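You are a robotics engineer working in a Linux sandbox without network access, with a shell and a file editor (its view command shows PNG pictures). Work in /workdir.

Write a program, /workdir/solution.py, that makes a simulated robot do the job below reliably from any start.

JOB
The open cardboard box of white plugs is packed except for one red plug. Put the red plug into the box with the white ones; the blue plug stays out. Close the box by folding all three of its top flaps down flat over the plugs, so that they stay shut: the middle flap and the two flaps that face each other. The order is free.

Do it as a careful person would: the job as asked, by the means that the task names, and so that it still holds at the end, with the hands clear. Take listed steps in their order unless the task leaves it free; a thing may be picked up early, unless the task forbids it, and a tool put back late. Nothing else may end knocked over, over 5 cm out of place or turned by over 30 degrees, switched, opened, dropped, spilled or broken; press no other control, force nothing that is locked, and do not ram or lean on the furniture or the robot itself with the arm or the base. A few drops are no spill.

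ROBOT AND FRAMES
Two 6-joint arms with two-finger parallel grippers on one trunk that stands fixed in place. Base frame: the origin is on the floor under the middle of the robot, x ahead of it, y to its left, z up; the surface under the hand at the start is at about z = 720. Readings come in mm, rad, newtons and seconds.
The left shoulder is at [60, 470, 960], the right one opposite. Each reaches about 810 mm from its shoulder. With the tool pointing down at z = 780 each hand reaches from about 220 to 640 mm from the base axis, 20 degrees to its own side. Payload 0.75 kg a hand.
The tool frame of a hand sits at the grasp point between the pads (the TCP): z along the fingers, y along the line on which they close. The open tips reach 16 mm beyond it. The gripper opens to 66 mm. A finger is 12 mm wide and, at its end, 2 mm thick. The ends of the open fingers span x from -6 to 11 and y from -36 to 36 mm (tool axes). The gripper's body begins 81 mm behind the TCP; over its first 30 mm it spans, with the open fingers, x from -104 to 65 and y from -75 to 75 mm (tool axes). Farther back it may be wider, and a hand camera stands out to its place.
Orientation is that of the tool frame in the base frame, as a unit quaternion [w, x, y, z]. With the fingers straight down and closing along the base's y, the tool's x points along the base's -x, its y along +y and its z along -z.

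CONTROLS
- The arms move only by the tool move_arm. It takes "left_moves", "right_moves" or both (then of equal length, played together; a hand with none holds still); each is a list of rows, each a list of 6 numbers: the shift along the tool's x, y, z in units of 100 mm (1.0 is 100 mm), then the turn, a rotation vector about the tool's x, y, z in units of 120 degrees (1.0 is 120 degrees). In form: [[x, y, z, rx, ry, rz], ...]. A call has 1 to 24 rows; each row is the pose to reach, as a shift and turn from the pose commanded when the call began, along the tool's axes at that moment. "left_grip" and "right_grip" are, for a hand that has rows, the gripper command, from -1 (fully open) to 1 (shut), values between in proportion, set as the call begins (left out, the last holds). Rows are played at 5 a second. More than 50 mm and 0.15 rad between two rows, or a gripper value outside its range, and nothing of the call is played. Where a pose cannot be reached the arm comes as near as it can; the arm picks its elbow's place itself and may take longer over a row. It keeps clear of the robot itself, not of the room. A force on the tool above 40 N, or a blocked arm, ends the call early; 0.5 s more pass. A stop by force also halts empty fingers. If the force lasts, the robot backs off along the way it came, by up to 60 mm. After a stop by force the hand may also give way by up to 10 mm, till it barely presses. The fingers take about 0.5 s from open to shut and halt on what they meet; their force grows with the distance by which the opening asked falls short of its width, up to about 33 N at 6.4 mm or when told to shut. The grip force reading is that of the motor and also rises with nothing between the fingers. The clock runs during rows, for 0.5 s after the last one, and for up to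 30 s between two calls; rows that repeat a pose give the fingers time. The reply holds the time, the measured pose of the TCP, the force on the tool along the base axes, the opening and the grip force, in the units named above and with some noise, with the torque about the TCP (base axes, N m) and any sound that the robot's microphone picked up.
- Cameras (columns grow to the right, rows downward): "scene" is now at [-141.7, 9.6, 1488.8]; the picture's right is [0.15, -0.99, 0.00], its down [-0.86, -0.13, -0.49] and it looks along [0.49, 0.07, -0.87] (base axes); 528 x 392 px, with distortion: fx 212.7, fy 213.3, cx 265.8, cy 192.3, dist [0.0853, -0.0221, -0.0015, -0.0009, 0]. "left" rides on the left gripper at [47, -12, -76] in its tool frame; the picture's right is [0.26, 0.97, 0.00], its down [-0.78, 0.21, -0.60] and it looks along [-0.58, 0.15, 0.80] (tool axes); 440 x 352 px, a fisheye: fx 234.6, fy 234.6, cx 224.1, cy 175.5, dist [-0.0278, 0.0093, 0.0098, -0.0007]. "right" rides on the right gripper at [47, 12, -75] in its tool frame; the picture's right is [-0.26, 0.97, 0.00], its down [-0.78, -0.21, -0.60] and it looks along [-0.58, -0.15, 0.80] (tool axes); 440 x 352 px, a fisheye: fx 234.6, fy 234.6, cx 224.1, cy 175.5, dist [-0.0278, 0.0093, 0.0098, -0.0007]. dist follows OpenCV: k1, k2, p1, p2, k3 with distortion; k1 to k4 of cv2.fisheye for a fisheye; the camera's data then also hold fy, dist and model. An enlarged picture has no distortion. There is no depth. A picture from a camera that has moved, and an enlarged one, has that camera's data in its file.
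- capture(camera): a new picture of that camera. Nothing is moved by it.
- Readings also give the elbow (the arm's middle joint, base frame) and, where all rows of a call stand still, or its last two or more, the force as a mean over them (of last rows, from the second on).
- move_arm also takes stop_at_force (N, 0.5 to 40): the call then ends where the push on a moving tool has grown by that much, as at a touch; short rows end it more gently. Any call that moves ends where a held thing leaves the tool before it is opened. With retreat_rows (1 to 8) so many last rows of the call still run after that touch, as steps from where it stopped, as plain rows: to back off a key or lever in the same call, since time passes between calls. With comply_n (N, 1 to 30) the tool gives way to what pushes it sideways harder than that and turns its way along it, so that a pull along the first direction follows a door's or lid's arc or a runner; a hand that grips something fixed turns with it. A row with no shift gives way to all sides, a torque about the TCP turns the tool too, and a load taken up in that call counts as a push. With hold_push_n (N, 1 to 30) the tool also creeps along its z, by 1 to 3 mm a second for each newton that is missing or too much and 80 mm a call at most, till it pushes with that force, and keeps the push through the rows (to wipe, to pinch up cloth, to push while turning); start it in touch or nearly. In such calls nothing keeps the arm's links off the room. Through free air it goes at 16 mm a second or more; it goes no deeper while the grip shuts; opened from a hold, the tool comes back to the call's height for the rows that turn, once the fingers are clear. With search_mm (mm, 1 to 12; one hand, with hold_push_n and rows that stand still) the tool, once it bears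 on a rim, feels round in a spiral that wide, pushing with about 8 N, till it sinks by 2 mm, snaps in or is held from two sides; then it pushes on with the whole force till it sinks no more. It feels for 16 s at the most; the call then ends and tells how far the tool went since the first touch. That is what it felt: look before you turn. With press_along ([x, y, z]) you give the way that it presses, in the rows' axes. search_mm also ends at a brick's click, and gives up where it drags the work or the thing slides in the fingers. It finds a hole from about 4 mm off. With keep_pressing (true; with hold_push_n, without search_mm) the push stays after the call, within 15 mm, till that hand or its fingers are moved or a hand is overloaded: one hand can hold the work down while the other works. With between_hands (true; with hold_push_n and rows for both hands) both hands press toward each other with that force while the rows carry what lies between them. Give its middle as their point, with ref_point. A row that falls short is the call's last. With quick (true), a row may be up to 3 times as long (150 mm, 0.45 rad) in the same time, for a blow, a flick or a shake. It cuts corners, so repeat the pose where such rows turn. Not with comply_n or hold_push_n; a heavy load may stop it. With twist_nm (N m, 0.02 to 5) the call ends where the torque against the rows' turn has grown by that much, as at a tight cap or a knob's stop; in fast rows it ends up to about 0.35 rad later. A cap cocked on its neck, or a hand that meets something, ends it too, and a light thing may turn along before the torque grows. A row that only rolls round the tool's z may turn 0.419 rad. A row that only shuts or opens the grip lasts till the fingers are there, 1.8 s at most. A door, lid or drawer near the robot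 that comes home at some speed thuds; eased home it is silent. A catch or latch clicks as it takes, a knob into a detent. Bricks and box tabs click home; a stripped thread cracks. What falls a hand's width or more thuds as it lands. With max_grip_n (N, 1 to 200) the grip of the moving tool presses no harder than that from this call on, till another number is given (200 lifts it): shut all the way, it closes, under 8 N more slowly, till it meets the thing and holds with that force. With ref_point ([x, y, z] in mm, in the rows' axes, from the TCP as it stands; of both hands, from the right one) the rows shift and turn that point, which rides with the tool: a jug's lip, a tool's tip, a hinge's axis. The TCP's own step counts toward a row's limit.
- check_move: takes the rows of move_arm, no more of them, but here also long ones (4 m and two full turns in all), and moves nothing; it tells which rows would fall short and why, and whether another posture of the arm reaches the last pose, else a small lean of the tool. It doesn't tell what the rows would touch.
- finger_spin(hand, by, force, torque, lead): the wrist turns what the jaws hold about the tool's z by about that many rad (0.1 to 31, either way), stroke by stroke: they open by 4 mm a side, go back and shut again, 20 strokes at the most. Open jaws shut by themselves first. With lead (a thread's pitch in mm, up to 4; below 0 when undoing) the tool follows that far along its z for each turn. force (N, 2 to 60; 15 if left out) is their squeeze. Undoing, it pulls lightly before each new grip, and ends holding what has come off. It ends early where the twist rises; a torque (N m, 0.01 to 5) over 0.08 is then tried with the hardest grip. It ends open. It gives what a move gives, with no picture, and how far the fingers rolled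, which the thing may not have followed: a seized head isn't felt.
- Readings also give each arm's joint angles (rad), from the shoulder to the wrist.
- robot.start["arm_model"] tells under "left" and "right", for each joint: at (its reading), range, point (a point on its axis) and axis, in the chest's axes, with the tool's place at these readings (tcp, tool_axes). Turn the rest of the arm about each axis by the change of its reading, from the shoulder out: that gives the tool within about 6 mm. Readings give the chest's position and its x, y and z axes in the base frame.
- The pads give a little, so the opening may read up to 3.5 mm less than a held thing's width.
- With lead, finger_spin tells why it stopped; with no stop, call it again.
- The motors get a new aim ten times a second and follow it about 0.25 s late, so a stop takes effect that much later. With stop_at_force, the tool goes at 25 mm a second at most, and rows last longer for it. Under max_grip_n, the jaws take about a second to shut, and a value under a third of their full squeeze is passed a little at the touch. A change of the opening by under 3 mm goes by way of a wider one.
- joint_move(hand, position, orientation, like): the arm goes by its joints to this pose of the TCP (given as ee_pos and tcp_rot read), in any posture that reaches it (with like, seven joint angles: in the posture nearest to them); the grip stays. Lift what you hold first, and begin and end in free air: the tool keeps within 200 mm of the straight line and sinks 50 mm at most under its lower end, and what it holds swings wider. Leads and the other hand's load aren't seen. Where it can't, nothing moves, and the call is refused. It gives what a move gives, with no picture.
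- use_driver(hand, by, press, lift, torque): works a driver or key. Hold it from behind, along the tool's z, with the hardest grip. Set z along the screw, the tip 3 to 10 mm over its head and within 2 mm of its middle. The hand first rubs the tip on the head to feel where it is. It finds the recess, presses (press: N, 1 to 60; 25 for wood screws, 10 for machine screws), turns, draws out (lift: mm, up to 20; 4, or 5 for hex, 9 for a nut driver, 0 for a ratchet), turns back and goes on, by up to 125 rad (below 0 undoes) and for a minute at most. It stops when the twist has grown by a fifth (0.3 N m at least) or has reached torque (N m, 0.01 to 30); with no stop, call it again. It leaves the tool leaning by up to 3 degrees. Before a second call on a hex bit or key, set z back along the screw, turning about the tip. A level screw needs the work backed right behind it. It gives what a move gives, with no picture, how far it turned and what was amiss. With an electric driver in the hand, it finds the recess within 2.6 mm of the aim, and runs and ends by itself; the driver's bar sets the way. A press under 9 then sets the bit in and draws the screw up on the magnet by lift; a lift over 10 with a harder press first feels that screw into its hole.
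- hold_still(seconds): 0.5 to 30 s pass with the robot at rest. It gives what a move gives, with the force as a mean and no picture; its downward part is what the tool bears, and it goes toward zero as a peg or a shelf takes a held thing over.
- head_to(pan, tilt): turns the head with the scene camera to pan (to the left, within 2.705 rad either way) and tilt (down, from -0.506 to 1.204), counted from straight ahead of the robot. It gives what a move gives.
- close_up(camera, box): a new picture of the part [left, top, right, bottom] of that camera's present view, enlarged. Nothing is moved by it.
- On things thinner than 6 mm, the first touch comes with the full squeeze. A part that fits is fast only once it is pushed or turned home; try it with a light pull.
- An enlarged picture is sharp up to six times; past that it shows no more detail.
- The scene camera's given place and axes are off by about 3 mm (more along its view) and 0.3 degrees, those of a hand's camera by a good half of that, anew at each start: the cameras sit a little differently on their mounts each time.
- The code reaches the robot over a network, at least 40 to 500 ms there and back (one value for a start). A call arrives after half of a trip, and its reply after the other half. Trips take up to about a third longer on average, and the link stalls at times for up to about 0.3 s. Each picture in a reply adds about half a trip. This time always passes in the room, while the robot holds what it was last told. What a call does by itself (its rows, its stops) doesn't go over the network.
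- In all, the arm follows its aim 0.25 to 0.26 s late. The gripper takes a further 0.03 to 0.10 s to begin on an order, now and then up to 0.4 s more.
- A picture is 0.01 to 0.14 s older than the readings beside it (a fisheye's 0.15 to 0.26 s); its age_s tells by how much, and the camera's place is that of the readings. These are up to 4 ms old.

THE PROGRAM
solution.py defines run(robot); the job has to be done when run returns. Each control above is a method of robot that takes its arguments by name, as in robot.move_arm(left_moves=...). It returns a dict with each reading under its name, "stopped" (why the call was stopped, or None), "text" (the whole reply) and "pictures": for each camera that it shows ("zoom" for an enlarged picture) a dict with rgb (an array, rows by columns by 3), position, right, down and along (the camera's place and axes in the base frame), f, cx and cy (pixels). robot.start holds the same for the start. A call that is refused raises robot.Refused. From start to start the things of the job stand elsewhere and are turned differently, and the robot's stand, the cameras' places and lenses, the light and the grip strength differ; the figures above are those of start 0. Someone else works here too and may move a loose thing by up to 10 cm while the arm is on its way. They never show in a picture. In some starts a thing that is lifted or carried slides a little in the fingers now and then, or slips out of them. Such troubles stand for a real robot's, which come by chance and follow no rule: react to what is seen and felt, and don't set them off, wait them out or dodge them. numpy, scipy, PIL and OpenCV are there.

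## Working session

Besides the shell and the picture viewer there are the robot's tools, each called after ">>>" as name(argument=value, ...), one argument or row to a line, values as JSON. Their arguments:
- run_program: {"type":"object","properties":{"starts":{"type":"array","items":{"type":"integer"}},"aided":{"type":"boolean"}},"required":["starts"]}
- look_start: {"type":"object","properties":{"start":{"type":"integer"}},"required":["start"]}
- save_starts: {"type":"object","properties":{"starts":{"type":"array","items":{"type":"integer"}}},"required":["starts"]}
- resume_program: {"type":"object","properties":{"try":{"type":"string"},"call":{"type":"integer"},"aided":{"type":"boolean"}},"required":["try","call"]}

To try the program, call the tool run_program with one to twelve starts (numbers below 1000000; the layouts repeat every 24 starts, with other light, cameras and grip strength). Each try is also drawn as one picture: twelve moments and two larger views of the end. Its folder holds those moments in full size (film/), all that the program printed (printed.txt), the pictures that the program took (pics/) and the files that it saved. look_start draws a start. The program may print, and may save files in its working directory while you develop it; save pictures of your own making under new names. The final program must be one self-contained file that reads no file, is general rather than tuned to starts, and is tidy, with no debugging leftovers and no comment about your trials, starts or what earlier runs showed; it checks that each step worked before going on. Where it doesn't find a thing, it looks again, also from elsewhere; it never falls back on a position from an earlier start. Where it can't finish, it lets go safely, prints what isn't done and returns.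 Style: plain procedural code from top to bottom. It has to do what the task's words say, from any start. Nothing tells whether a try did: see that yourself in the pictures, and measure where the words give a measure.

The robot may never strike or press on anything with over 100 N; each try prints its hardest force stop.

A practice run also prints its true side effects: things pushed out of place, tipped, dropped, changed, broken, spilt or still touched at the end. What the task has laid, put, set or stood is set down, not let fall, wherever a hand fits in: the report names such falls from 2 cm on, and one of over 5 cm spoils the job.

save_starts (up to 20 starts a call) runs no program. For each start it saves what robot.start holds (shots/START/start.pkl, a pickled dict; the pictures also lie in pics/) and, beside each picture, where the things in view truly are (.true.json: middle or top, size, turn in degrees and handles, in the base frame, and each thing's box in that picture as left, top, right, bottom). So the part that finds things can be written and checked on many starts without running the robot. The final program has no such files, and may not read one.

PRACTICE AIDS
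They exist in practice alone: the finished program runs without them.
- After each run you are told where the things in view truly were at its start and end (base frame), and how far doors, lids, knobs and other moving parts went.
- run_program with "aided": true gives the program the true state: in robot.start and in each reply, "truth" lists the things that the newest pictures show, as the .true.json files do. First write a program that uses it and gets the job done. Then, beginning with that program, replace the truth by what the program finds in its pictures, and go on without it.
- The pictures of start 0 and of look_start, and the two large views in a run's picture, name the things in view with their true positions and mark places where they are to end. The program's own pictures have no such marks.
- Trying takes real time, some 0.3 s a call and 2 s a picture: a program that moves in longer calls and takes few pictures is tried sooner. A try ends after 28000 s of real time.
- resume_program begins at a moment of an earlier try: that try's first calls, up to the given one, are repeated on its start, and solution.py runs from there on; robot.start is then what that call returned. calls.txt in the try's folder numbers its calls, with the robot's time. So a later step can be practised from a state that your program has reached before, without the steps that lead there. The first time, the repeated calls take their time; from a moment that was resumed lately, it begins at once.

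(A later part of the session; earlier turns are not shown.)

```bash
cd /workdir && sed -n 1,460p solution.py
```

```text
"""Put the red plug into the cardboard box, then fold the box's three flaps shut.

The head camera finds the box, its flaps and the plug. The joint readings are a few degrees
off, so before a hand touches anything its own camera sights the box to learn those errors.
Lengths are in mm and angles in rad; a pose is a 4 x 4 matrix in the base frame.
"""
from itertools import product
from types import SimpleNamespace

import cv2
import numpy as np
from scipy.spatial.transform import Rotation

X, Y, Z = np.eye(3)
DEG = np.pi / 180
TABLE = 720.0

# The box's frame has its origin on the floor under the box's middle, x toward the middle flap.
# A flap's angle is 0 when it is shut, 90 degrees when upright and 180 when it points outward.
HALF_DEPTH, HALF_WIDTH, RIM, FRONT_RIM = 78.0, 86.0, 799.0, 787.0
FLAPS = [  # the middle flap is hinged lowest, so it has to go down first
    SimpleNamespace(name='middle', heading=0.0, reach=79.0, height=798.0, length=55.0, half=82.5),
    SimpleNamespace(name='left', heading=90 * DEG, reach=86.0, height=799.0, length=47.0, half=74.5),
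    SimpleNamespace(name='right', heading=-90 * DEG, reach=86.0, height=799.0, length=47.0, half=74.5),
]
ROUGHLY_OPEN = np.array([100, 205, 205]) * DEG
FLAT = 8 * DEG
CLEAR_HEIGHT = 915.0  # a hand this high passes over an upright flap

# The plug's body: its outline round the place where it is gripped, pins toward -x.
PLUG_WIDTH, PLUG_HEIGHT = 29.0, 15.0
PLUG_OUTLINE = [(x, side * y) for side in (1, -1)
                for x, y in [(-14, 14.3), (8, 14.3), (15, 9.5), (23, 9.5)][::side]]

# The hand, in its tool frame: where the fingers end, the corners of a finger, and as blocks
# the fingers' rail, the spine across it, the camera and the wrist.
OPENING, GRIP_OPENING = 66.0, 56.0
FINGERTIP = np.array([2.5, 0, 16])
FINGER = np.array([*product((-8, 13), (-2, 5), [18]), *product((-30, 33), (-2, 42), [-50])])
HAND_BLOCKS = np.array([[(-42, -77, -125), (42, 77, -79)], [(-104, -35, -150), (65, 35, -81)],
                        [(40, -25, -90), (65, 25, -62)], [(-70, -55, -220), (50, 55, -150)]])
DECK_EDGE, DECK_TOP = 165.0, 895.0  # the robot's own deck

# The joints: how far each trails its aim through friction, and how far off its reading may be.
PLAY = np.array([3, 21, 7, 6, 5, 6]) / 1000
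READING_ERROR = np.array([2, 2, 2.5, 4.5, 2.5, 2.5]) * DEG
LEAST_FRICTION = 4.5  # N, as it shows in the force reading of a sinking hand
REAL_JOINTS = [0, 1, 3, 4, 5, 6]

EDGE_DIRECTIONS = 12
GOOD_MATCH, CLEAR_MATCH = 0.34, 0.46
ATTEMPTS = 5


# ---------------------------------------------------------------- geometry

def pose(turn=(0, 0, 0), at=(0, 0, 0)):
    """Pose from a rotation vector and a position; either may be a stack."""
    turn, at = np.broadcast_arrays(turn, at)
    matrix = np.tile(np.eye(4), turn.shape[:-1] + (1, 1))
    matrix[..., :3, :3] = Rotation.from_rotvec(np.array(turn, float)).as_matrix()
    matrix[..., :3, 3] = at
    return matrix


def turn_of(matrix):
    return Rotation.from_matrix(matrix[..., :3, :3]).as_rotvec()


def carry(matrix, points):
    return points @ matrix[..., :3, :3].swapaxes(-1, -2) + matrix[..., None, :3, 3]


def raised(matrix, height):
    return pose(at=height * Z) @ matrix


def aloft(matrix):
    return raised(matrix, max(CLEAR_HEIGHT - matrix[2, 3], 0))


def unit(vector):
    return vector / np.linalg.norm(vector)


def ramp(value, low, high):
    return np.clip((value - low) / (high - low), 0, 1)


def hinge_pose(flap):
    """The middle of a flap's hinge in the box's frame, x pointing out of the box."""
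    return pose(flap.heading * Z) @ pose(at=(flap.reach, 0, flap.height))


def flap_direction(angle):
    """From the hinge to the free edge, in the hinge's frame."""
    return np.sin(angle) * Z - np.cos(angle) * X


def box_faces(angles):
    """The three flaps and the four walls, each as a corner and two sides."""
    faces = []
    for flap, angle in zip(FLAPS, angles):
        corners = np.array([-flap.half * Y, flap.half * Y, flap.length * flap_direction(angle) - flap.half * Y])
        corner, beside, above = carry(hinge_pose(flap), corners)
        faces.append([corner, beside - corner, above - corner])
    a, b = HALF_DEPTH, HALF_WIDTH
    walls = [((-a, -b, TABLE), 2 * b * Y, FRONT_RIM), ((a, -b, TABLE), 2 * b * Y, RIM),
             ((-a, b, TABLE), 2 * a * X, RIM), ((-a, -b, TABLE), 2 * a * X, RIM)]
    return np.array(faces + [[corner, foot, (top - TABLE) * Z] for corner, foot, top in walls])


# ---------------------------------------------------------------- the arms

def make_arm(start, side):
    model = start['arm_model'][side]
    zero, axes, points, ranges = (np.array(model[key])[REAL_JOINTS] for key in ('at', 'axis', 'point', 'range'))
    chest, tool = np.eye(4), pose(at=model['tcp'])
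    chest[:3] = np.column_stack([*start['chest axes'], start['chest position']])
    tool[:3, :3] = np.transpose(model['tool_axes'])
    ranges[2, 0], ranges[4, 0] = 0.4, 0.1  # keep off the stretched elbow and the straight wrist
    return SimpleNamespace(side=side, sign=1 if side == 'left' else -1, chest=chest, tool=tool, zero=zero,
                           axes=axes, points=points, ranges=ranges, joints=zero, aim=zero, lead=np.zeros(6),
                           gap=OPENING, squeeze=0.0, push=0.0, error=np.zeros(6), doubt=np.diag(READING_ERROR ** 2))


def forward(arm, joints):
    """The tool's pose and the Jacobian at these joint angles, which may be a stack."""
    link, lines = arm.chest, []
    for axis, point, angle in zip(arm.axes, arm.points, (joints - arm.zero).T):
        link = link @ pose(np.multiply.outer(angle, axis), point) @ pose(at=-point)
        lines.append((link[..., :3, :3] @ axis, link[..., :3, :3] @ point + link[..., :3, 3]))
    tool = link @ arm.tool
    columns = [np.concatenate([np.cross(axis, tool[..., :3, 3] - point), axis], -1) for axis, point in lines]
    return tool, np.stack(columns, -1)


def tool_pose(arm):
    """Where the tool really is, as far as the readings' error is known."""
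    return forward(arm, arm.joints + arm.error)[0]


def inverse(arm, goals):
    """Joint readings for a stack of poses, and how far (rad) each lies inside the joints' ranges."""
    joints = np.tile(arm.zero * (1, 1, 1, 0, 1, 1), (len(goals), 1))
    for _ in range(25):
        tool, jacobian = forward(arm, joints + arm.error)
        miss = np.hstack([goals[:, :3, 3] - tool[:, :3, 3], turn_of(goals @ np.linalg.inv(tool))])
        step = np.linalg.solve(jacobian, miss[..., None])[..., 0]
        joints[:, :5] = np.clip(joints + step.clip(-0.3, 0.3), *arm.ranges.T)[:, :5]
        joints[:, 5] = (joints[:, 5] + step[:, 5] + np.pi) % (2 * np.pi) - np.pi
    room = np.minimum(joints - arm.ranges[:, 0], arm.ranges[:, 1] - joints).min(1)
    return joints, room - np.abs(miss * (0.01, 0.01, 0.01, 1, 1, 1)).max(1)


def subdivide(arm, joints, stride):
    """A path of joint angles in steps of at most stride mm and 0.12 rad at the tool."""
    path = [joints[0]]
    for first, last in zip(joints, joints[1:]):
        tools = forward(arm, np.linspace(first, last, 9))[0]
        steps = np.linalg.inv(tools[:-1]) @ tools[1:]
        longest = max(np.linalg.norm(steps[:, :3, 3], axis=1).max() / stride,
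                      np.linalg.norm(turn_of(steps), axis=1).max() / 0.12)
        path += list(np.linspace(first, last, int(8 * longest) + 2)[1:])


def route(arm, goals, stride):
    """Joint aims that take the tool through these poses, each ahead by its friction. None if out of reach."""
    joints, room = inverse(arm, np.array(goals))
    if room.min() < -0.1:
        return None
    path = subdivide(arm, np.vstack([arm.joints, joints]), stride)
    leads = [arm.lead]
    for step in np.diff(path, axis=0):
        leads.append(np.clip(leads[-1] + 8 * step, -PLAY, PLAY))
    arm.aim, arm.lead = arm.joints + arm.lead, leads[-1]
    return subdivide(arm, path + leads, 47)[1:]


def play(robot, arm, aims, **options):
    """Send joint aims as rows of move_arm and let the arm settle. False if it was stopped or refused."""
    for part in np.array_split(np.vstack([aims, aims[-1]]), len(aims) // 24 + 1):
        steps = np.linalg.inv(forward(arm, arm.aim)[0]) @ forward(arm, part)[0]
        rows = np.hstack([steps[:, :3, 3] / 100, turn_of(steps) / (120 * DEG)])
        try:
            reply = robot.move_arm(**{arm.side + '_moves': rows.tolist()}, **options)
        except robot.Refused:
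            return False
        arm.aim, arm.joints = part[-1], np.array(reply[arm.side + '_joint angles'])[REAL_JOINTS]
        arm.gap, arm.squeeze = reply[arm.side + '_finger_gap'], reply[arm.side + '_gripper_force']
        arm.push = reply[arm.side + '_contact_force'][2]
        if reply['stopped']:
            arm.aim, arm.lead = arm.joints, np.zeros(6)
            return False
    return True


def move(robot, arm, goals, stride=40):
    aims = route(arm, goals, stride)
    return aims is not None and play(robot, arm, aims)


def arrive(robot, arm, goals, stride=40, within=4):
    """Move through free air, and correct what the soft joints leave undone at the end."""
    for _ in range(3):
        if not move(robot, arm, goals, stride):
            return False
        goals = goals[-1:]
        if np.linalg.norm((tool_pose(arm) - goals[0])[:3, 3]) < within:
            break
    return True


def touch_down(robot, arm, approach, lowest, force):
    """Come down through the approach poses, then in small steps toward lowest till the hand bears on something.

    The upward force that is read on the way down is the joints' friction; a touch adds force (N) to it.
    """
    if not move(robot, arm, approach, 9):
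        return False
    friction = max(arm.push, LEAST_FRICTION)
    aims = route(arm, [lowest], 3)
    for aim in [] if aims is None else aims:
        before = arm.aim
        if not play(robot, arm, aim[None]):
            return False
        if arm.push > friction + force:
            return play(robot, arm, before[None])
    return False


def set_opening(robot, arm, width):
    """Work the fingers. A stop by force halts them too, so then the order is given again."""
    for _ in range(3):
        if play(robot, arm, np.array([arm.aim] * 2), **{arm.side + '_grip': 1 - 2 * width / OPENING}):
            break


def park(robot, arm):
    """Rise clear of the box, and wait high up at the side, out of the head camera's view of the table."""
    here = tool_pose(arm)
    if here[2, 3] < CLEAR_HEIGHT - 20:
        for height in np.arange(CLEAR_HEIGHT - here[2, 3], 0, -15):
            if move(robot, arm, [raised(here, height)], 25):
                break
    move(robot, arm, [pose(np.pi * Y, (330, 315 * arm.sign, 1040))])


def viewpoint(where, height, tool):
    """A tool pose with the same attitude, high up, from which the hand's camera sees what is there at that height."""
    camera, sight_line = tool[:3, :3] @ (47, 0, -75), tool[:3, :3] @ (-0.36, 0, 0.93)
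    place = np.array([*where[:2, 3], height]) - camera
    place += sight_line * (CLEAR_HEIGHT - place[2]) / min(sight_line[2], -0.3)
    return pose(turn_of(tool), (max(place[0], DECK_EDGE + 85), place[1], CLEAR_HEIGHT))


def cardboard_around(box, tools):
    """Points all over the box, in the frame of each of these tool poses."""
    points = [corner + a * u + b * v for corner, a, b in box_faces(box.angles)
              for u in np.linspace(0, 1, 12) for v in (0.2, 0.6, 1)]
    return carry(np.linalg.inv(tools) @ box.pose, np.array(points))


def merits(arm, box, plans):
    """For each plan (a stack of poses): 1 if it is reached with ease and the hand's body stays clear, else less.

    A nearly straight elbow is avoided, because it makes the joints' friction read as a large force.
    """
    goals = np.reshape(plans, (-1, 4, 4))
    cardboard = cardboard_around(box, goals)
    joints, room = inverse(arm, goals)
    margins = [room / 0.2, (joints[:, 2] - 0.2) / 0.8]
    for low, high in HAND_BLOCKS:
        corners = carry(goals, np.array(list(product(*zip(low, high)))))
        margins += [(corners[..., 2].min(1) - TABLE - 15) / 12,
                    np.maximum(corners[..., 0] - DECK_EDGE, corners[..., 2] - DECK_TOP).min(1) / 12,
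                    np.maximum(low - cardboard, cardboard - high).max(2).min(1) / 12]
    return np.min(margins, axis=0).reshape(len(plans), -1).min(1).clip(None, 1)


def whim(count, attempt):
    """Random costs that grow with the attempts, so that a plan which has failed is not simply repeated."""
    return 0.1 * attempt * np.random.default_rng(attempt).random(count)
# ---------------------------------------------------------------- pictures

def project(picture, points):
    """Pixel positions of points given in the base frame."""
    x, y, z = ((points - picture['position']) @ picture[axis] for axis in ('right', 'down', 'along'))
    if picture.get('model') == 'fisheye':
        radius = np.hypot(x, y) + 1e-9
        angle = np.arctan2(radius, z)
        scale = angle * np.polyval([*picture['dist'][::-1], 1], angle ** 2) / radius
    else:
        scale = 1 / np.maximum(z, 1)
        if 'dist' in picture:
            k1, k2, _, _, k3 = picture['dist']
            scale = scale * np.polyval([k3, k2, k1, 1], (x * x + y * y) * scale ** 2)
    return np.stack([x * scale * picture['f'] + picture['cx'],
                     y * scale * picture.get('fy', picture['f']) + picture['cy']], -1)


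def locate(picture, pixel, height):
    """The point at this height that shows at this pixel."""
    point = np.array([*(picture['position'] + 0.5 * (picture['position'][2] - height) * picture['along'])[:2], height])
    for _ in range(30):
        at = project(picture, point + np.array([0 * X, X, Y]))
        point[:2] += np.linalg.lstsq((at[1:] - at[0]).T, pixel - at[0], rcond=None)[0].clip(-60, 60)
    return point


def enlarge(robot, view, point, radius):
    """An enlarged picture from the head camera of what lies within radius of a point."""
    height, width = view['rgb'].shape[:2]
    half = radius * view['f'] / np.linalg.norm(point - view['position']) * np.array([1, height / width])
    middle = np.clip(project(view, point), half, (width, height) - half)
    frame = [int(value) for value in (*(middle - half), *(middle + half))]
    picture = dict(robot.close_up(camera='scene', box=frame)['pictures']['zoom'])
    picture['free'] = np.ones(picture['rgb'].shape[:2], np.uint8)
    return picture


def hand_picture(robot, arm):
    """A picture from a hand's camera, its place put right for the readings' error, fingers and plug masked."""
    picture = dict(robot.capture(camera=arm.side)['pictures'][arm.side])
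    fix = tool_pose(arm) @ np.linalg.inv(forward(arm, arm.joints)[0])
    picture['position'] = fix[:3, :3] @ picture['position'] + fix[:3, 3]
    picture.update({axis: fix[:3, :3] @ picture[axis] for axis in ('right', 'down', 'along')})
    picture['free'] = np.ones(picture['rgb'].shape[:2], np.uint8)
    for side in 1, -1:
        finger = carry(tool_pose(arm), (FINGER + arm.gap / 2 * Y) * (1, side, 1))
        cv2.fillConvexPoly(picture['free'], cv2.convexHull(project(picture, finger).astype(np.int32)), 0)
    for mask in red_patches(picture)[:1]:
        picture['free'][cv2.dilate(mask.astype(np.uint8), np.ones((13, 13))) > 0] = 0
    return picture


def pixels_at(picture, at):
    """Row and column for pixel positions, and whether they are in the picture and not behind a finger."""
    pixel = np.rint(at).astype(int).clip(4, np.array(picture['free'].shape[::-1]) - 5)
    column, row = pixel[..., 0], pixel[..., 1]
    return row, column, (np.abs(pixel - at).max(-1) < 1) & (picture['free'][row, column] > 0)


def climb(score, start, spread, rounds, seed=0):
    """Cross-entropy search for the state with the best score(states, round)."""
    generator = np.random.default_rng(seed)
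    state, covariance = start, np.diag(np.square(spread))
    for number, stage in enumerate(rounds):
        tries = generator.multivariate_normal(state, covariance, 240 if number else 960)
        best = tries[np.argsort(-score(tries, stage))[:30]]
        covariance = 0.3 * covariance + 0.7 * (best - state).T @ (best - state) / len(best)
        state = best.mean(0)
    return state


# ---------------------------------------------------------------- seeing the box

def tan_map(rgb):
    """How much each pixel has the colour of cardboard (0 to 1), judged against the whitest things in view."""
    r, g, b = cv2.split(cv2.GaussianBlur(rgb, (0, 0), 1) + 5)
    red, yellow, light = np.log(r / g), np.log(g / b), g / np.percentile(g, 98)
    cast = np.percentile(yellow[light > 0.6], 5).clip(-0.03, 0.09)
    tint = ramp(yellow - cast - 0.3 * np.maximum(red, 0.1), -0.01, 0.025)
    return np.maximum(tint, ramp(g, 225, 245)) * ramp(red - cast / 2, 0.38, 0.30) * ramp(light, 0.17, 0.34)


def mark_cardboard(picture):
    """Add a map of plain tan surfaces and, for each direction, of the distance to their edges."""
    if 'card' in picture:
        return
    rgb = picture['rgb'].astype(np.float32)
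    rows, columns = np.mgrid[:rgb.shape[0], :rgb.shape[1]].astype(np.float32)

    def shifted(image, by):
        return cv2.remap(image, columns + float(by[0]), rows + float(by[1]), cv2.INTER_LINEAR,
                         borderMode=cv2.BORDER_REPLICATE)

    normals = [np.array([np.cos(a), np.sin(a)]) for a in np.arange(EDGE_DIRECTIONS) * np.pi / EDGE_DIRECTIONS]
    y, x = np.mgrid[-9:10, -9:10]
    contrasts = []
    for c, s in normals:
        across, along = x * c + y * s, y * c - x * s
        kernel = across * np.exp(-across ** 2 / 2.9 - along ** 2 / 32)
        contrasts.append(np.linalg.norm(cv2.filter2D(np.log(rgb + 25), -1, 2 * kernel / np.abs(kernel).sum()), axis=2))
    strongest = np.max(contrasts, axis=0)
    card = cv2.morphologyEx(tan_map(rgb) * ramp(strongest, 0.2, 0.1), cv2.MORPH_OPEN, np.ones((4, 4)))
    texture = cv2.medianBlur((255 * strongest).clip(0, 255).astype(np.uint8), 17) / 255
    least = np.maximum(2.2 * texture, 0.08)
    distances = []
    for side, (normal, contrast) in product((1, -1), zip(normals, contrasts)):
        crest = np.maximum.reduce([shifted(contrast, normal), shifted(contrast, -normal), 0.8 * strongest])
        beside = np.maximum(shifted(card, 4 * side * normal), shifted(card, 7 * side * normal))
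        edges = (contrast >= np.maximum(crest, least)) & (beside >= 0.3)
        distances.append(cv2.distanceTransform((~edges).astype(np.uint8), cv2.DIST_L2, 3))
    picture.update(card=card, edge_distances=np.minimum(distances, 200))


def inner_wall(faces, number, eye):
    """Whether this face is a wall that shows its inside, which the plugs partly hide."""
    corner, foot, _ = faces[number]
    return number >= len(FLAPS) and (eye - corner) @ (corner + foot / 2 - TABLE * Z) < 0


def box_samples(angles, eye):
    """Points of the box that show from eye, in its frame, and beside each a second one along its edge.

    For a point inside a face the two are the same.
    """
    faces = box_faces(angles)
    points, onward = [], []
    for number, (corner, a, b) in enumerate(faces):
        facing = unit(np.cross(a, b)) @ unit(corner + (a + b) / 2 - eye)
        if abs(facing) < 0.15:
            continue
        from_inside = inner_wall(faces, number, eye)
        edges = [(corner + a + b, -a), (corner, a), (corner + a, b), (corner + b, -b)]
        for start, side in edges[:1] if from_inside else edges:
            count = 9 if np.linalg.norm(side) < 100 else 16
            points += list(start + np.outer(np.arange(0.5, count) / count, side))
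            onward += [np.sign(facing) * unit(side)] * count
        if not from_inside:
            points += [corner + a * u + b * v for u in np.linspace(0.1, 0.9, 8) for v in (0.25, 0.5, 0.75)]
            onward += [np.zeros(3)] * 24
    points, seen = np.array(points), np.ones(len(points), bool)
    for corner, a, b in faces:
        normal = unit(np.cross(a, b))
        depth = (corner - points) @ normal
        share = depth / ((eye - points) @ normal + 1e-9)
        hit = points + (eye - points) * share[:, None] - corner
        within = np.array([share, hit @ a / (a @ a), hit @ b / (b @ b)])
        seen &= (np.abs(depth) < 0.7) | (np.abs(within - 0.5) > 0.5).any(0)
    return points[seen], (points + onward)[seen]


def samples_for(picture, where, angles):
    return box_samples(angles, np.linalg.solve(where, [*picture['position'], 1])[:3])


def support(picture, where, samples, slack):
    """How well the picture bears out each sample (above 0 if it does; edges within slack pixels)."""
    at, onward = (project(picture, carry(where, points)) for points in samples)
    step = onward - at
    direction = np.rint(np.arctan2(step[..., 0], -step[..., 1]) * EDGE_DIRECTIONS / np.pi).astype(int)
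    row, column, in_view = pixels_at(picture, at)
    on_edge = np.exp(-0.5 * (picture['edge_distances'][direction % (2 * EDGE_DIRECTIONS), row, column] / slack) ** 2)
    worth = np.where(step.any(-1), on_edge - 0.5, min(slack / 2, 1) * (picture['card'][row, column] - 0.8))
    return np.where(in_view, worth, -0.2)


def nearest_edges(picture, at, onward, reach):
    """For outline points: the edge found across each within some reach, its normal and its strength."""
    step = (onward - at) / (np.linalg.norm(onward - at, axis=1, keepdims=True) + 1e-9)
    normal = step[:, ::-1] * (-1, 1)
    offsets = np.arange(-12, 12.1, 0.25)

    def profile(image, aside):
        grid = ((at + aside * step)[:, None] + offsets[:, None] * normal[:, None]).astype(np.float32)
        return cv2.remap(image, grid, None, cv2.INTER_LINEAR, borderMode=cv2.BORDER_REPLICATE)
```

```bash
cd /workdir && sed -n 461,882p solution.py
```

```text
    smooth = cv2.GaussianBlur(picture['rgb'].astype(np.float32), (0, 0), 0.7)
    colour = np.mean([profile(smooth, aside) for aside in np.linspace(-3, 3, 5)], axis=0)
    slope = np.linalg.norm(np.roll(colour, -4, 1) - np.roll(colour, 4, 1), axis=2)
    card = profile(picture['card'], 0)
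    beside = np.maximum(np.roll(card, -16, 1), np.roll(card, -24, 1))
    crest = (slope >= np.maximum(np.roll(slope, 1, 1), np.roll(slope, -1, 1))) & (np.abs(offsets) <= 6)
    worth = crest * slope ** 2 / (slope ** 2 + 900) * (0.3 + 0.7 * beside) * np.exp(-0.5 * (offsets / reach) ** 2)
    return at + offsets[worth.argmax(1), None] * normal, normal, worth.max(1) * pixels_at(picture, at)[2]


def fit_box(picture, angles, placing, size, slack, seed=0):
    """Fit the box's outline to a picture. placing turns states (unit normal beforehand) into its poses.

    Gives the state, its covariance and the match (0 to 1).
    """
    mark_cardboard(picture)
    samples = samples_for(picture, placing(np.zeros(size)), angles)
    state = climb(lambda tries, stage: support(picture, placing(tries), samples, stage).mean(1)
                  - 0.002 * (tries ** 2).sum(1), np.zeros(size), np.ones(size), np.geomspace(slack, 1.3, 20), seed)
    points, onward = samples_for(picture, placing(state), angles)
    outline = (points != onward).any(1)
    for reach in np.geomspace(5, 1.5, 9):
        at, ahead = (project(picture, carry(placing(state), each[outline])) for each in (points, onward))
        found, normal, strength = nearest_edges(picture, at, ahead, reach)
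        for _ in range(3):
            tries = state + np.vstack([np.zeros(size), 0.01 * np.eye(size)])
            miss = ((project(picture, carry(placing(tries), points[outline])) - found) * normal).sum(-1)
            slope = (miss[1:] - miss[0]) / 0.01
            trust = strength / (1 + (2 * miss[0] / reach) ** 2) / 2
            covariance = np.linalg.inv(slope * trust @ slope.T + np.eye(size))
            state = state - covariance @ (slope @ (trust * miss[0]) + state)
    return state, covariance, strength.sum() / max(pixels_at(picture, at)[2].sum(), 50)


def settle_box(picture, where, angles):
    """The pose on the table near where that fits a head picture best, and its match.

    The camera's given place is unsure along its view, so that is fitted too: the picture comes back corrected.
    """
    def on_table(states):
        return where @ pose(states[..., 2:3] * 0.1 * Z, states[..., :3] * (10, 10, 0))

    def nearer(states):
        return 8 * states[..., 3:] * picture['along']

    state, _, match = fit_box(picture, angles, lambda states: pose(at=-nearer(states)) @ on_table(states), 4, 7)
    return on_table(state), match, {**picture, 'position': picture['position'] + nearer(state)}


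def search_box(picture, angles):
    """The best pose anywhere on the table within the hands' reach, and its match."""
    mark_cardboard(picture)
    spots = np.array(list(product(range(170, 560, 14), range(-260, 300, 14), [0])))
    best = []
    for turn in np.outer(np.arange(0, 360, 15) * DEG, Z):
        samples = [points[::2] for points in samples_for(picture, pose(turn, 350 * X), angles)]
        scores = (support(picture, pose(turn, spots), samples, 5).mean(1) + 0.25) * np.sqrt(len(samples[0]))
        best += [(scores[k], pose(turn, spots[k])) for k in np.argsort(-scores)[:2]]
    best.sort(key=lambda entry: -entry[0])
    return max((settle_box(picture, where, angles) for _, where in best[:4]), key=lambda fit: fit[1])


def measure_flaps(picture, where, expected):
    """Each flap's angle: roughly the one at which a drawing of the box explains most of the picture, then finely."""
    eye = np.linalg.solve(where, [*picture['position'], 1])[:3]
    card = cv2.dilate(picture['card'], np.ones((5, 5)))
    edges = cv2.GaussianBlur((picture['edge_distances'].min(0) == 0).astype(np.float32), (0, 0), 0.7)

    def explained(guess):
        drawn, faces = np.zeros(card.shape, np.uint8), box_faces(guess)
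        for number in sorted(range(len(faces)), key=lambda each: each < len(FLAPS)):
            if not inner_wall(faces, number, eye):
                corner, a, b = faces[number]
                outline = project(picture, carry(where, corner + np.array([0 * a, a, a + b, b])))
                outline = np.rint(16 * outline).astype(np.int32)
                cv2.fillConvexPoly(drawn, outline, 1, shift=4)
                cv2.polylines(drawn, [outline], True, 2, thickness=4, shift=4)
        return (0.1 * (card[drawn == 1] - 0.7).sum() + (edges[drawn == 2] - 0.03).sum()
                - 50 * np.abs(guess - expected).sum())

    def fit(guess):
        return support(picture, where, samples_for(picture, where, guess), 1.5).sum()

    angles = expected
    for which in np.eye(len(FLAPS)):
        others = angles * (1 - which)
        angles = max((others + angle * which for angle in np.arange(0, 251, 2) * DEG), key=explained)
        angles = max((np.maximum(angles + change * which, 0) for change in np.arange(-4, 5) * DEG), key=fit)
    return angles


def look_at_box(robot, head, box):
    """Bring the box's pose and its flaps' angles up to date with the head camera. False if it isn't seen.

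    Unless the box shows clearly where it was, the head searches the table in up to three directions.
    """
    best, expected = GOOD_MATCH, box.angles
    for pan, tilt in (None, None), (0, 0.95), (0.3, 0.8), (-0.3, 1.1):
        if pan is not None:
            robot.head_to(pan=pan, tilt=tilt)
            head.view = robot.capture(camera='scene')['pictures']['scene']
            where = search_box(enlarge(robot, head.view, np.array([360, 20, 780]), 340), expected)[0]
        elif (where := box.pose) is None:
            continue
        picture, angles = enlarge(robot, head.view, where[:3, 3] + 780 * Z, 190), expected
        for _ in range(2):
            where, match, corrected = settle_box(picture, where, angles)
            angles = measure_flaps(corrected, where, expected)
        if match > best:
            best, box.pose, box.angles, head.close = match, where, angles, corrected
        if best > CLEAR_MATCH:
            break
    return best > GOOD_MATCH


def sight_box(robot, arm, box, attempt):
    """Learn the error of an arm's readings from how its camera sees the box. False if it doesn't see it there.

    A large correction rather means that the box was moved, so it is only believed in later attempts.
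    """
    picture = hand_picture(robot, arm)
    spread = np.linalg.cholesky(arm.doubt + np.eye(6) * (0.5 * DEG) ** 2)

    def really(states):
        return forward(arm, arm.joints + arm.error + states @ spread.T)[0]

    def placing(states):
        return tool_pose(arm) @ np.linalg.inv(really(states)) @ box.pose

    fits = [fit_box(picture, box.angles, placing, 6, slack, seed) for seed, slack in enumerate((20, 12, 12, 7))]
    state, covariance, match = max(fits, key=lambda fit: fit[2])
    if match < GOOD_MATCH or np.linalg.norm((really(state) - tool_pose(arm))[:3, 3]) > 25 + 10 * attempt:
        return False
    arm.error, arm.doubt = arm.error + spread @ state, spread @ covariance @ spread.T
    return True


def survey_box(robot, arm, box, attempt):
    """Learn the readings' error afresh, from the arm's own side of the box, from where all of it shows."""
    arm.error, arm.doubt = np.zeros(6), np.diag(READING_ERROR ** 2)
    slanted = pose(-arm.sign * (35, 45, 25)[attempt % 3] * DEG * X) @ pose(np.pi * Y)
    return move(robot, arm, [viewpoint(box.pose, FRONT_RIM, slanted)]) and sight_box(robot, arm, box, attempt)


# ---------------------------------------------------------------- seeing the red plug

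def red_patches(picture):
    """Masks of the largest patches of strong red."""
    r, g, b = cv2.split(cv2.GaussianBlur(picture['rgb'].astype(np.float32), (0, 0), 0.8) + 5)
    red = (r > 2.2 * g) & (r > 70) & (np.log(g / b) < 0.5 * np.log(r / g))
    red = cv2.morphologyEx(red.astype(np.uint8), cv2.MORPH_OPEN, np.ones((2, 2)))
    _, labels, stats, _ = cv2.connectedComponentsWithStats(cv2.morphologyEx(red, cv2.MORPH_CLOSE, np.ones((3, 3))))
    return [labels == 1 + k for k in np.argsort(-stats[1:, 4])[:5] if stats[1 + k, 4] > 25]


def overlap(picture, patch, where):
    """How far the silhouette of a plug at where coincides with a patch (0 to 1), which lacks its blurred rim."""
    corners = 0.96 * np.array([(x, y, z * PLUG_HEIGHT) for z in (-0.5, 0.5) for x, y in PLUG_OUTLINE])
    rows, columns = patch
    origin = np.array([columns.min(), rows.min()]) - 30
    drawn = np.zeros((np.ptp(rows) + 60, np.ptp(columns) + 60), np.uint8)
    faces = np.rint(16 * (project(picture, carry(where, corners)) - origin)).astype(np.int32).reshape(2, -1, 2)
    for polygon in [*faces, *np.stack([*faces, *np.roll(faces[::-1], 1, 1)], 1)]:
        cv2.fillPoly(drawn, [polygon], 1, shift=4)
    shared = drawn[rows - origin[1], columns - origin[0]].sum()
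    return shared / (drawn.sum() + len(rows) - shared)


def find_plug(picture):
    """The red plug as it lies on the table, flat or (less likely) on its edge, or None.

    The camera's height is unsure by some millimetres, so the plug's apparent size has a say in its distance.
    """
    best = None
    for mask, roll in product(red_patches(picture), (0, 90 * DEG)):
        patch = np.nonzero(mask)
        height = PLUG_WIDTH if roll else PLUG_HEIGHT
        middle = locate(picture, np.mean(patch, axis=1)[::-1], TABLE + height / 2)
        ray = unit(picture['position'] - middle)

        def placing(state):
            x, y, turn, nearer = state
            return pose(turn * Z, middle + x * X + y * Y + nearer * ray) @ pose(at=-3 * X)

        def match(state):
            return overlap(picture, patch, placing(state) @ pose(roll * X)) - 0.03 * ((state[3] / 15) ** 2 + roll)

        state = max(np.outer(np.arange(0, 360, 15) * DEG, (0, 0, 1, 0)), key=match)
        for size in (2, 2, 2, 2, 1, 1, 1, 1, 0.5, 0.5, 0.5, 0.5):
            state = max(state + size * np.vstack([np.zeros(4), np.eye(4), -np.eye(4)]) * (1, 1, 0.05, 4), key=match)
        if match(state) > (best.match if best else 0.6):
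            best = SimpleNamespace(pose=placing(state), height=height, match=match(state))
    return best


def plug_in_box(picture, box):
    """Whether red shows through the box's opening."""
    for mask in red_patches(picture):
        point = locate(picture, np.mean(np.nonzero(mask), axis=1)[::-1], FRONT_RIM)
        x, y = np.linalg.solve(box.pose, [*point, 1])[:2]
        if abs(x) < HALF_DEPTH and abs(y) < HALF_WIDTH:
            return True
    return False


# ---------------------------------------------------------------- putting the plug in

def grip_pose(spot, lean):
    """The tool with its fingertips at spot's origin, closing along its y and leaning toward its -x."""
    return spot @ pose((np.pi - lean) * Y) @ pose(at=-FINGERTIP)


def finger_room(box, tools):
    """How far the box stays from the wedge of the open fingers at each of these tool poses."""
    x, y, z = np.moveaxis(cardboard_around(box, tools) - FINGERTIP, -1, 0)
    up = np.clip(-z, 0, 66)
    return np.max([np.abs(x) - 9 - 0.33 * up, np.abs(y) - GRIP_OPENING / 2 - 3 - 0.56 * up, z, -z - 97], axis=0).min(1)


def plan_transfer(arm, box, plug, attempt, rather=None):
    """How to grip the plug, and how to turn it over the box, so that the arm reaches both places.

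    pick is in the base frame and place in the box's. Grips like that of the plan rather are preferred.
    """
    foot = raised(plug.pose, 4 - plug.height / 2)
    leans = np.arange(-25, 31, 5) * DEG
    picks = np.array([grip_pose(foot @ pose(flip * Z), lean) for flip in (0, np.pi) for lean in leans])
    ways = [[viewpoint(pick, TABLE, pick), aloft(pick), pick] for pick in picks]
    pick_merits = np.minimum(merits(arm, box, ways), finger_room(box, picks) / 10)
    pick_merits -= 0.05 * picks[:, 0, 0] + 0.5 * np.abs(np.tile(leans, 2)) + whim(len(picks), attempt)
    if rather:
        pick_merits -= 0.4 * np.linalg.norm(turn_of(picks @ np.linalg.inv(rather.pick)), axis=1)
    spots = list(product(np.arange(-180, 180, 15) * DEG, (15, 5)))
    beds = [pose(turn * Z, (back, 5, TABLE + 32)) for turn, back in spots]
    places = np.array([[grip_pose(bed, lean) for bed in beds] for lean in leans])
    ways = [[viewpoint(box.pose, FRONT_RIM, place), aloft(place), place]
            for place in box.pose @ places.reshape(-1, 4, 4)]
    place_merits = merits(arm, box, ways).reshape(len(leans), -1)
    place_merits -= [0.05 * abs(turn) - 0.015 * back for turn, back in spots]
    both = pick_merits + np.tile(place_merits.max(1), 2)
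    lean = both.argmax() % len(leans)
    return SimpleNamespace(arm=arm, pick=picks[both.argmax()], place=places[lean, place_merits[lean].argmax()],
                           merit=both.max())


def seek_plug(robot, arms, head):
    """Look for the red plug on the table: with the head, and then with each hand from above."""
    for x, y, radius in (430, -150, 200), (400, 0, 450):
        if plug := find_plug(enlarge(robot, head.view, np.array([x, y, TABLE]), radius)):
            return plug
    for arm in arms:
        for x in 400, 280:
            if move(robot, arm, [grip_pose(pose(at=(x, 200 * arm.sign, CLEAR_HEIGHT)), -20 * DEG)]):
                plug = plug or find_plug(hand_picture(robot, arm))
        park(robot, arm)
        if plug:
            return plug
    return None


def holding(arm):
    return arm.squeeze > 10 and arm.gap > PLUG_HEIGHT / 2


def close_in(robot, arm, box, plan, attempt):
    """Bring the hand just over the plug by its own camera. Gives the plan for the plug as it lies, or None."""
    way = [viewpoint(plan.pick, TABLE, plan.pick)]
    for _ in range(6):
        if not move(robot, arm, way) or not (plug := find_plug(hand_picture(robot, arm))):
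            break
        plan = plan_transfer(arm, box, plug, attempt, plan)
        here, hover = way[-1], raised(plan.pick, 45)
        shift, turn = np.linalg.norm((hover - here)[:3, 3]), np.abs(hover - here)[:3, :3].max()
        if shift < 12 and turn < 0.3:
            return plan
        way = [hover] if shift < 30 and turn < 0.3 else [aloft(here), aloft(hover), hover]
    return None


def pick_up(robot, arm, box, plan, attempt):
    """Grip the plug and lift it. Gives the plan that was followed, or None if the plug isn't held."""
    set_opening(robot, arm, GRIP_OPENING)
    if not (plan := close_in(robot, arm, box, plan, attempt)):
        return None
    if not touch_down(robot, arm, [raised(plan.pick, 25), raised(plan.pick, 11)], raised(plan.pick, -25), 5.5):
        return None
    move(robot, arm, [raised(tool_pose(arm), 2)])  # fingertips that bear on the table would jam as they close
    set_opening(robot, arm, 0)
    if not holding(arm):
        set_opening(robot, arm, GRIP_OPENING)
        return None
    move(robot, arm, [raised(plan.pick, 60), aloft(plan.pick)], 25)
    return plan if holding(arm) else None


def set_down(robot, arm, expected):
    """If the plug is held: lower it till it rests on something, let go and rise."""
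    if holding(arm) and arrive(robot, arm, [aloft(expected), raised(expected, 60)], 25):
        touch_down(robot, arm, [raised(expected, 22)], raised(expected, -34), 3.5)
        here = tool_pose(arm)
        set_opening(robot, arm, arm.gap + 10)
        move(robot, arm, [raised(here, 40)], 10)


def bring_to_box(robot, arm, head, box, plan, attempt):
    """Carry the plug over the box. If the hand doesn't find the box there, the head looks where it has gone."""
    def view_box():
        return move(robot, arm, [viewpoint(box.pose, FRONT_RIM, box.pose @ plan.place)])

    if view_box() and sight_box(robot, arm, box, attempt):
        return True
    if not (holding(arm) and move(robot, arm, [aloft(plan.pick)]) and look_at_box(robot, head, box) and view_box()):
        return False
    sight_box(robot, arm, box, attempt)
    return True


def put_plug_in(robot, arms, head, box, attempt):
    """One attempt at taking the red plug from the table into the box."""
    if not (plug := seek_plug(robot, arms, head)):
        return
    plan = max((plan_transfer(arm, box, plug, attempt) for arm in arms), key=lambda each: each.merit)
    arm = plan.arm
    if survey_box(robot, arm, box, attempt) and (plan := pick_up(robot, arm, box, plan, attempt)):
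        if bring_to_box(robot, arm, head, box, plan, attempt):
            set_down(robot, arm, box.pose @ plan.place)
        for _ in range(ATTEMPTS):
            set_down(robot, arm, plan.pick)
    park(robot, arm)
    set_opening(robot, arm, OPENING)


# ---------------------------------------------------------------- folding a flap

def fold_pose(box, flap, angle, side, swing, gap=0.0):
    """The open hand with its outer finger behind a flap at this angle, gap mm off it.

    While the flap points outward its edge rests on the finger's inner face, which slopes at
    50 degrees; farther up the fingertip pushes it. A flap that hangs down steeply only comes along
    by friction, so there the finger presses a little on its edge. The hand always leans outward,
    so the other finger stays clear. side picks the finger; swing leans the hand along the hinge.
    """
    slope = min(angle, 140 * DEG)
    lap = np.interp(angle / DEG, (140, 200, 225, 250), (14, 20, 20, 14))
    gap -= np.interp(angle / DEG, (215, 240), (0, 7))
    tip = flap.length * flap_direction(angle) - lap * flap_direction(slope) + gap * flap_direction(slope + 90 * DEG)
    lean = max(slope - 90 * DEG, 18 * DEG)
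    return (box.pose @ hinge_pose(flap) @ pose(lean * Y, tip) @ pose(side * 90 * DEG * Z)
            @ pose((np.pi + swing) * Y) @ pose(at=side * OPENING / 2 * Y - FINGERTIP))


def fold_path(box, number, side, swing, count):
    """The poses for folding a flap: to view it, high over it, before it, behind it, and count along its arc."""
    flap, angle = FLAPS[number], max(box.angles[number], 100 * DEG)
    entry = fold_pose(box, flap, angle, side, swing, gap=np.interp(angle / DEG, (140, 200, 215, 240), (20, 10, 10, 15)))
    ready = entry @ pose(at=-45 * Z)
    arc = [fold_pose(box, flap, each, side, swing) for each in np.linspace(angle, 10 * DEG, count)]
    return [viewpoint(box.pose, FRONT_RIM, entry), aloft(ready), ready, entry, *arc]


def plan_fold(arms, box, number, attempt):
    """The arm that folds this flap most easily, and its path."""
    choices = list(product((1, -1), np.arange(-40, 41, 5) * DEG))
    plans = np.array([fold_path(box, number, *choice, 4) for choice in choices])
    costs = 0.8 * np.abs(choices)[:, 1] + 0.05 * plans[:, 0, 0, 0] + whim(len(plans), attempt)
    worth = np.array([merits(arm, box, plans) - costs for arm in arms])
    which, best = np.unravel_index(worth.argmax(), worth.shape)
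    return arms[which], fold_path(box, number, *choices[best], max(10, int(box.angles[number] / (10 * DEG))))


def fold_flap(robot, arms, box, number, attempt):
    """One attempt at folding a flap down and pressing it home.

    A first attempt is broken off if the hand doesn't find the box where it was, as it may have been moved.
    Only from close behind an upright flap does too little of the box show to tell.
    """
    arm, (view, high, ready, entry, *arc) = plan_fold(arms, box, number, attempt)
    upright = box.angles[number] < 140 * DEG

    def box_is_there():
        return sight_box(robot, arm, box, attempt) or attempt > 0

    if (survey_box(robot, arm, box, attempt) and move(robot, arm, [view]) and box_is_there()
            and arrive(robot, arm, [high, ready], 20) and (box_is_there() or upright)
            and arrive(robot, arm, [entry], 12) and touch_down(robot, arm, arc, raised(arc[-1], -25), 6.5)):
        box.angles[number] = 0
        move(robot, arm, [raised(arc[-1], 35)], 15)
    park(robot, arm)


# ---------------------------------------------------------------- the job

def run(robot):
    arms = [make_arm(robot.start, side) for side in ('left', 'right')]
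    head = SimpleNamespace(view=None, close=None)
    box = SimpleNamespace(pose=None, angles=ROUGHLY_OPEN.copy())
    for arm in arms:
        park(robot, arm)

    for attempt in range(ATTEMPTS + 1):
        if not look_at_box(robot, head, box):
            print('Not done: the box was not found, so it is neither filled nor closed.')
            return
        if plug_in_box(head.close, box):
            break
        if attempt == ATTEMPTS:
            print('Not done: the red plug is not in the box, so the box is left open.')
            return
        put_plug_in(robot, arms, head, box, attempt)

    attempts = [0] * len(FLAPS)
    while standing := [number for number, angle in enumerate(box.angles) if angle > FLAT]:
        number = standing[0]
        if attempts[number] == ATTEMPTS:
            print('Not done: these flaps are not flat:', ', '.join(FLAPS[each].name for each in standing))
            return
        fold_flap(robot, arms, box, number, attempts[number])
        attempts[number] += 1
        if not look_at_box(robot, head, box):
            print('Not done: the box was lost from sight while it was being closed.')
            return
    print('Done: the red plug is in the box and all three flaps lie flat.')
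```

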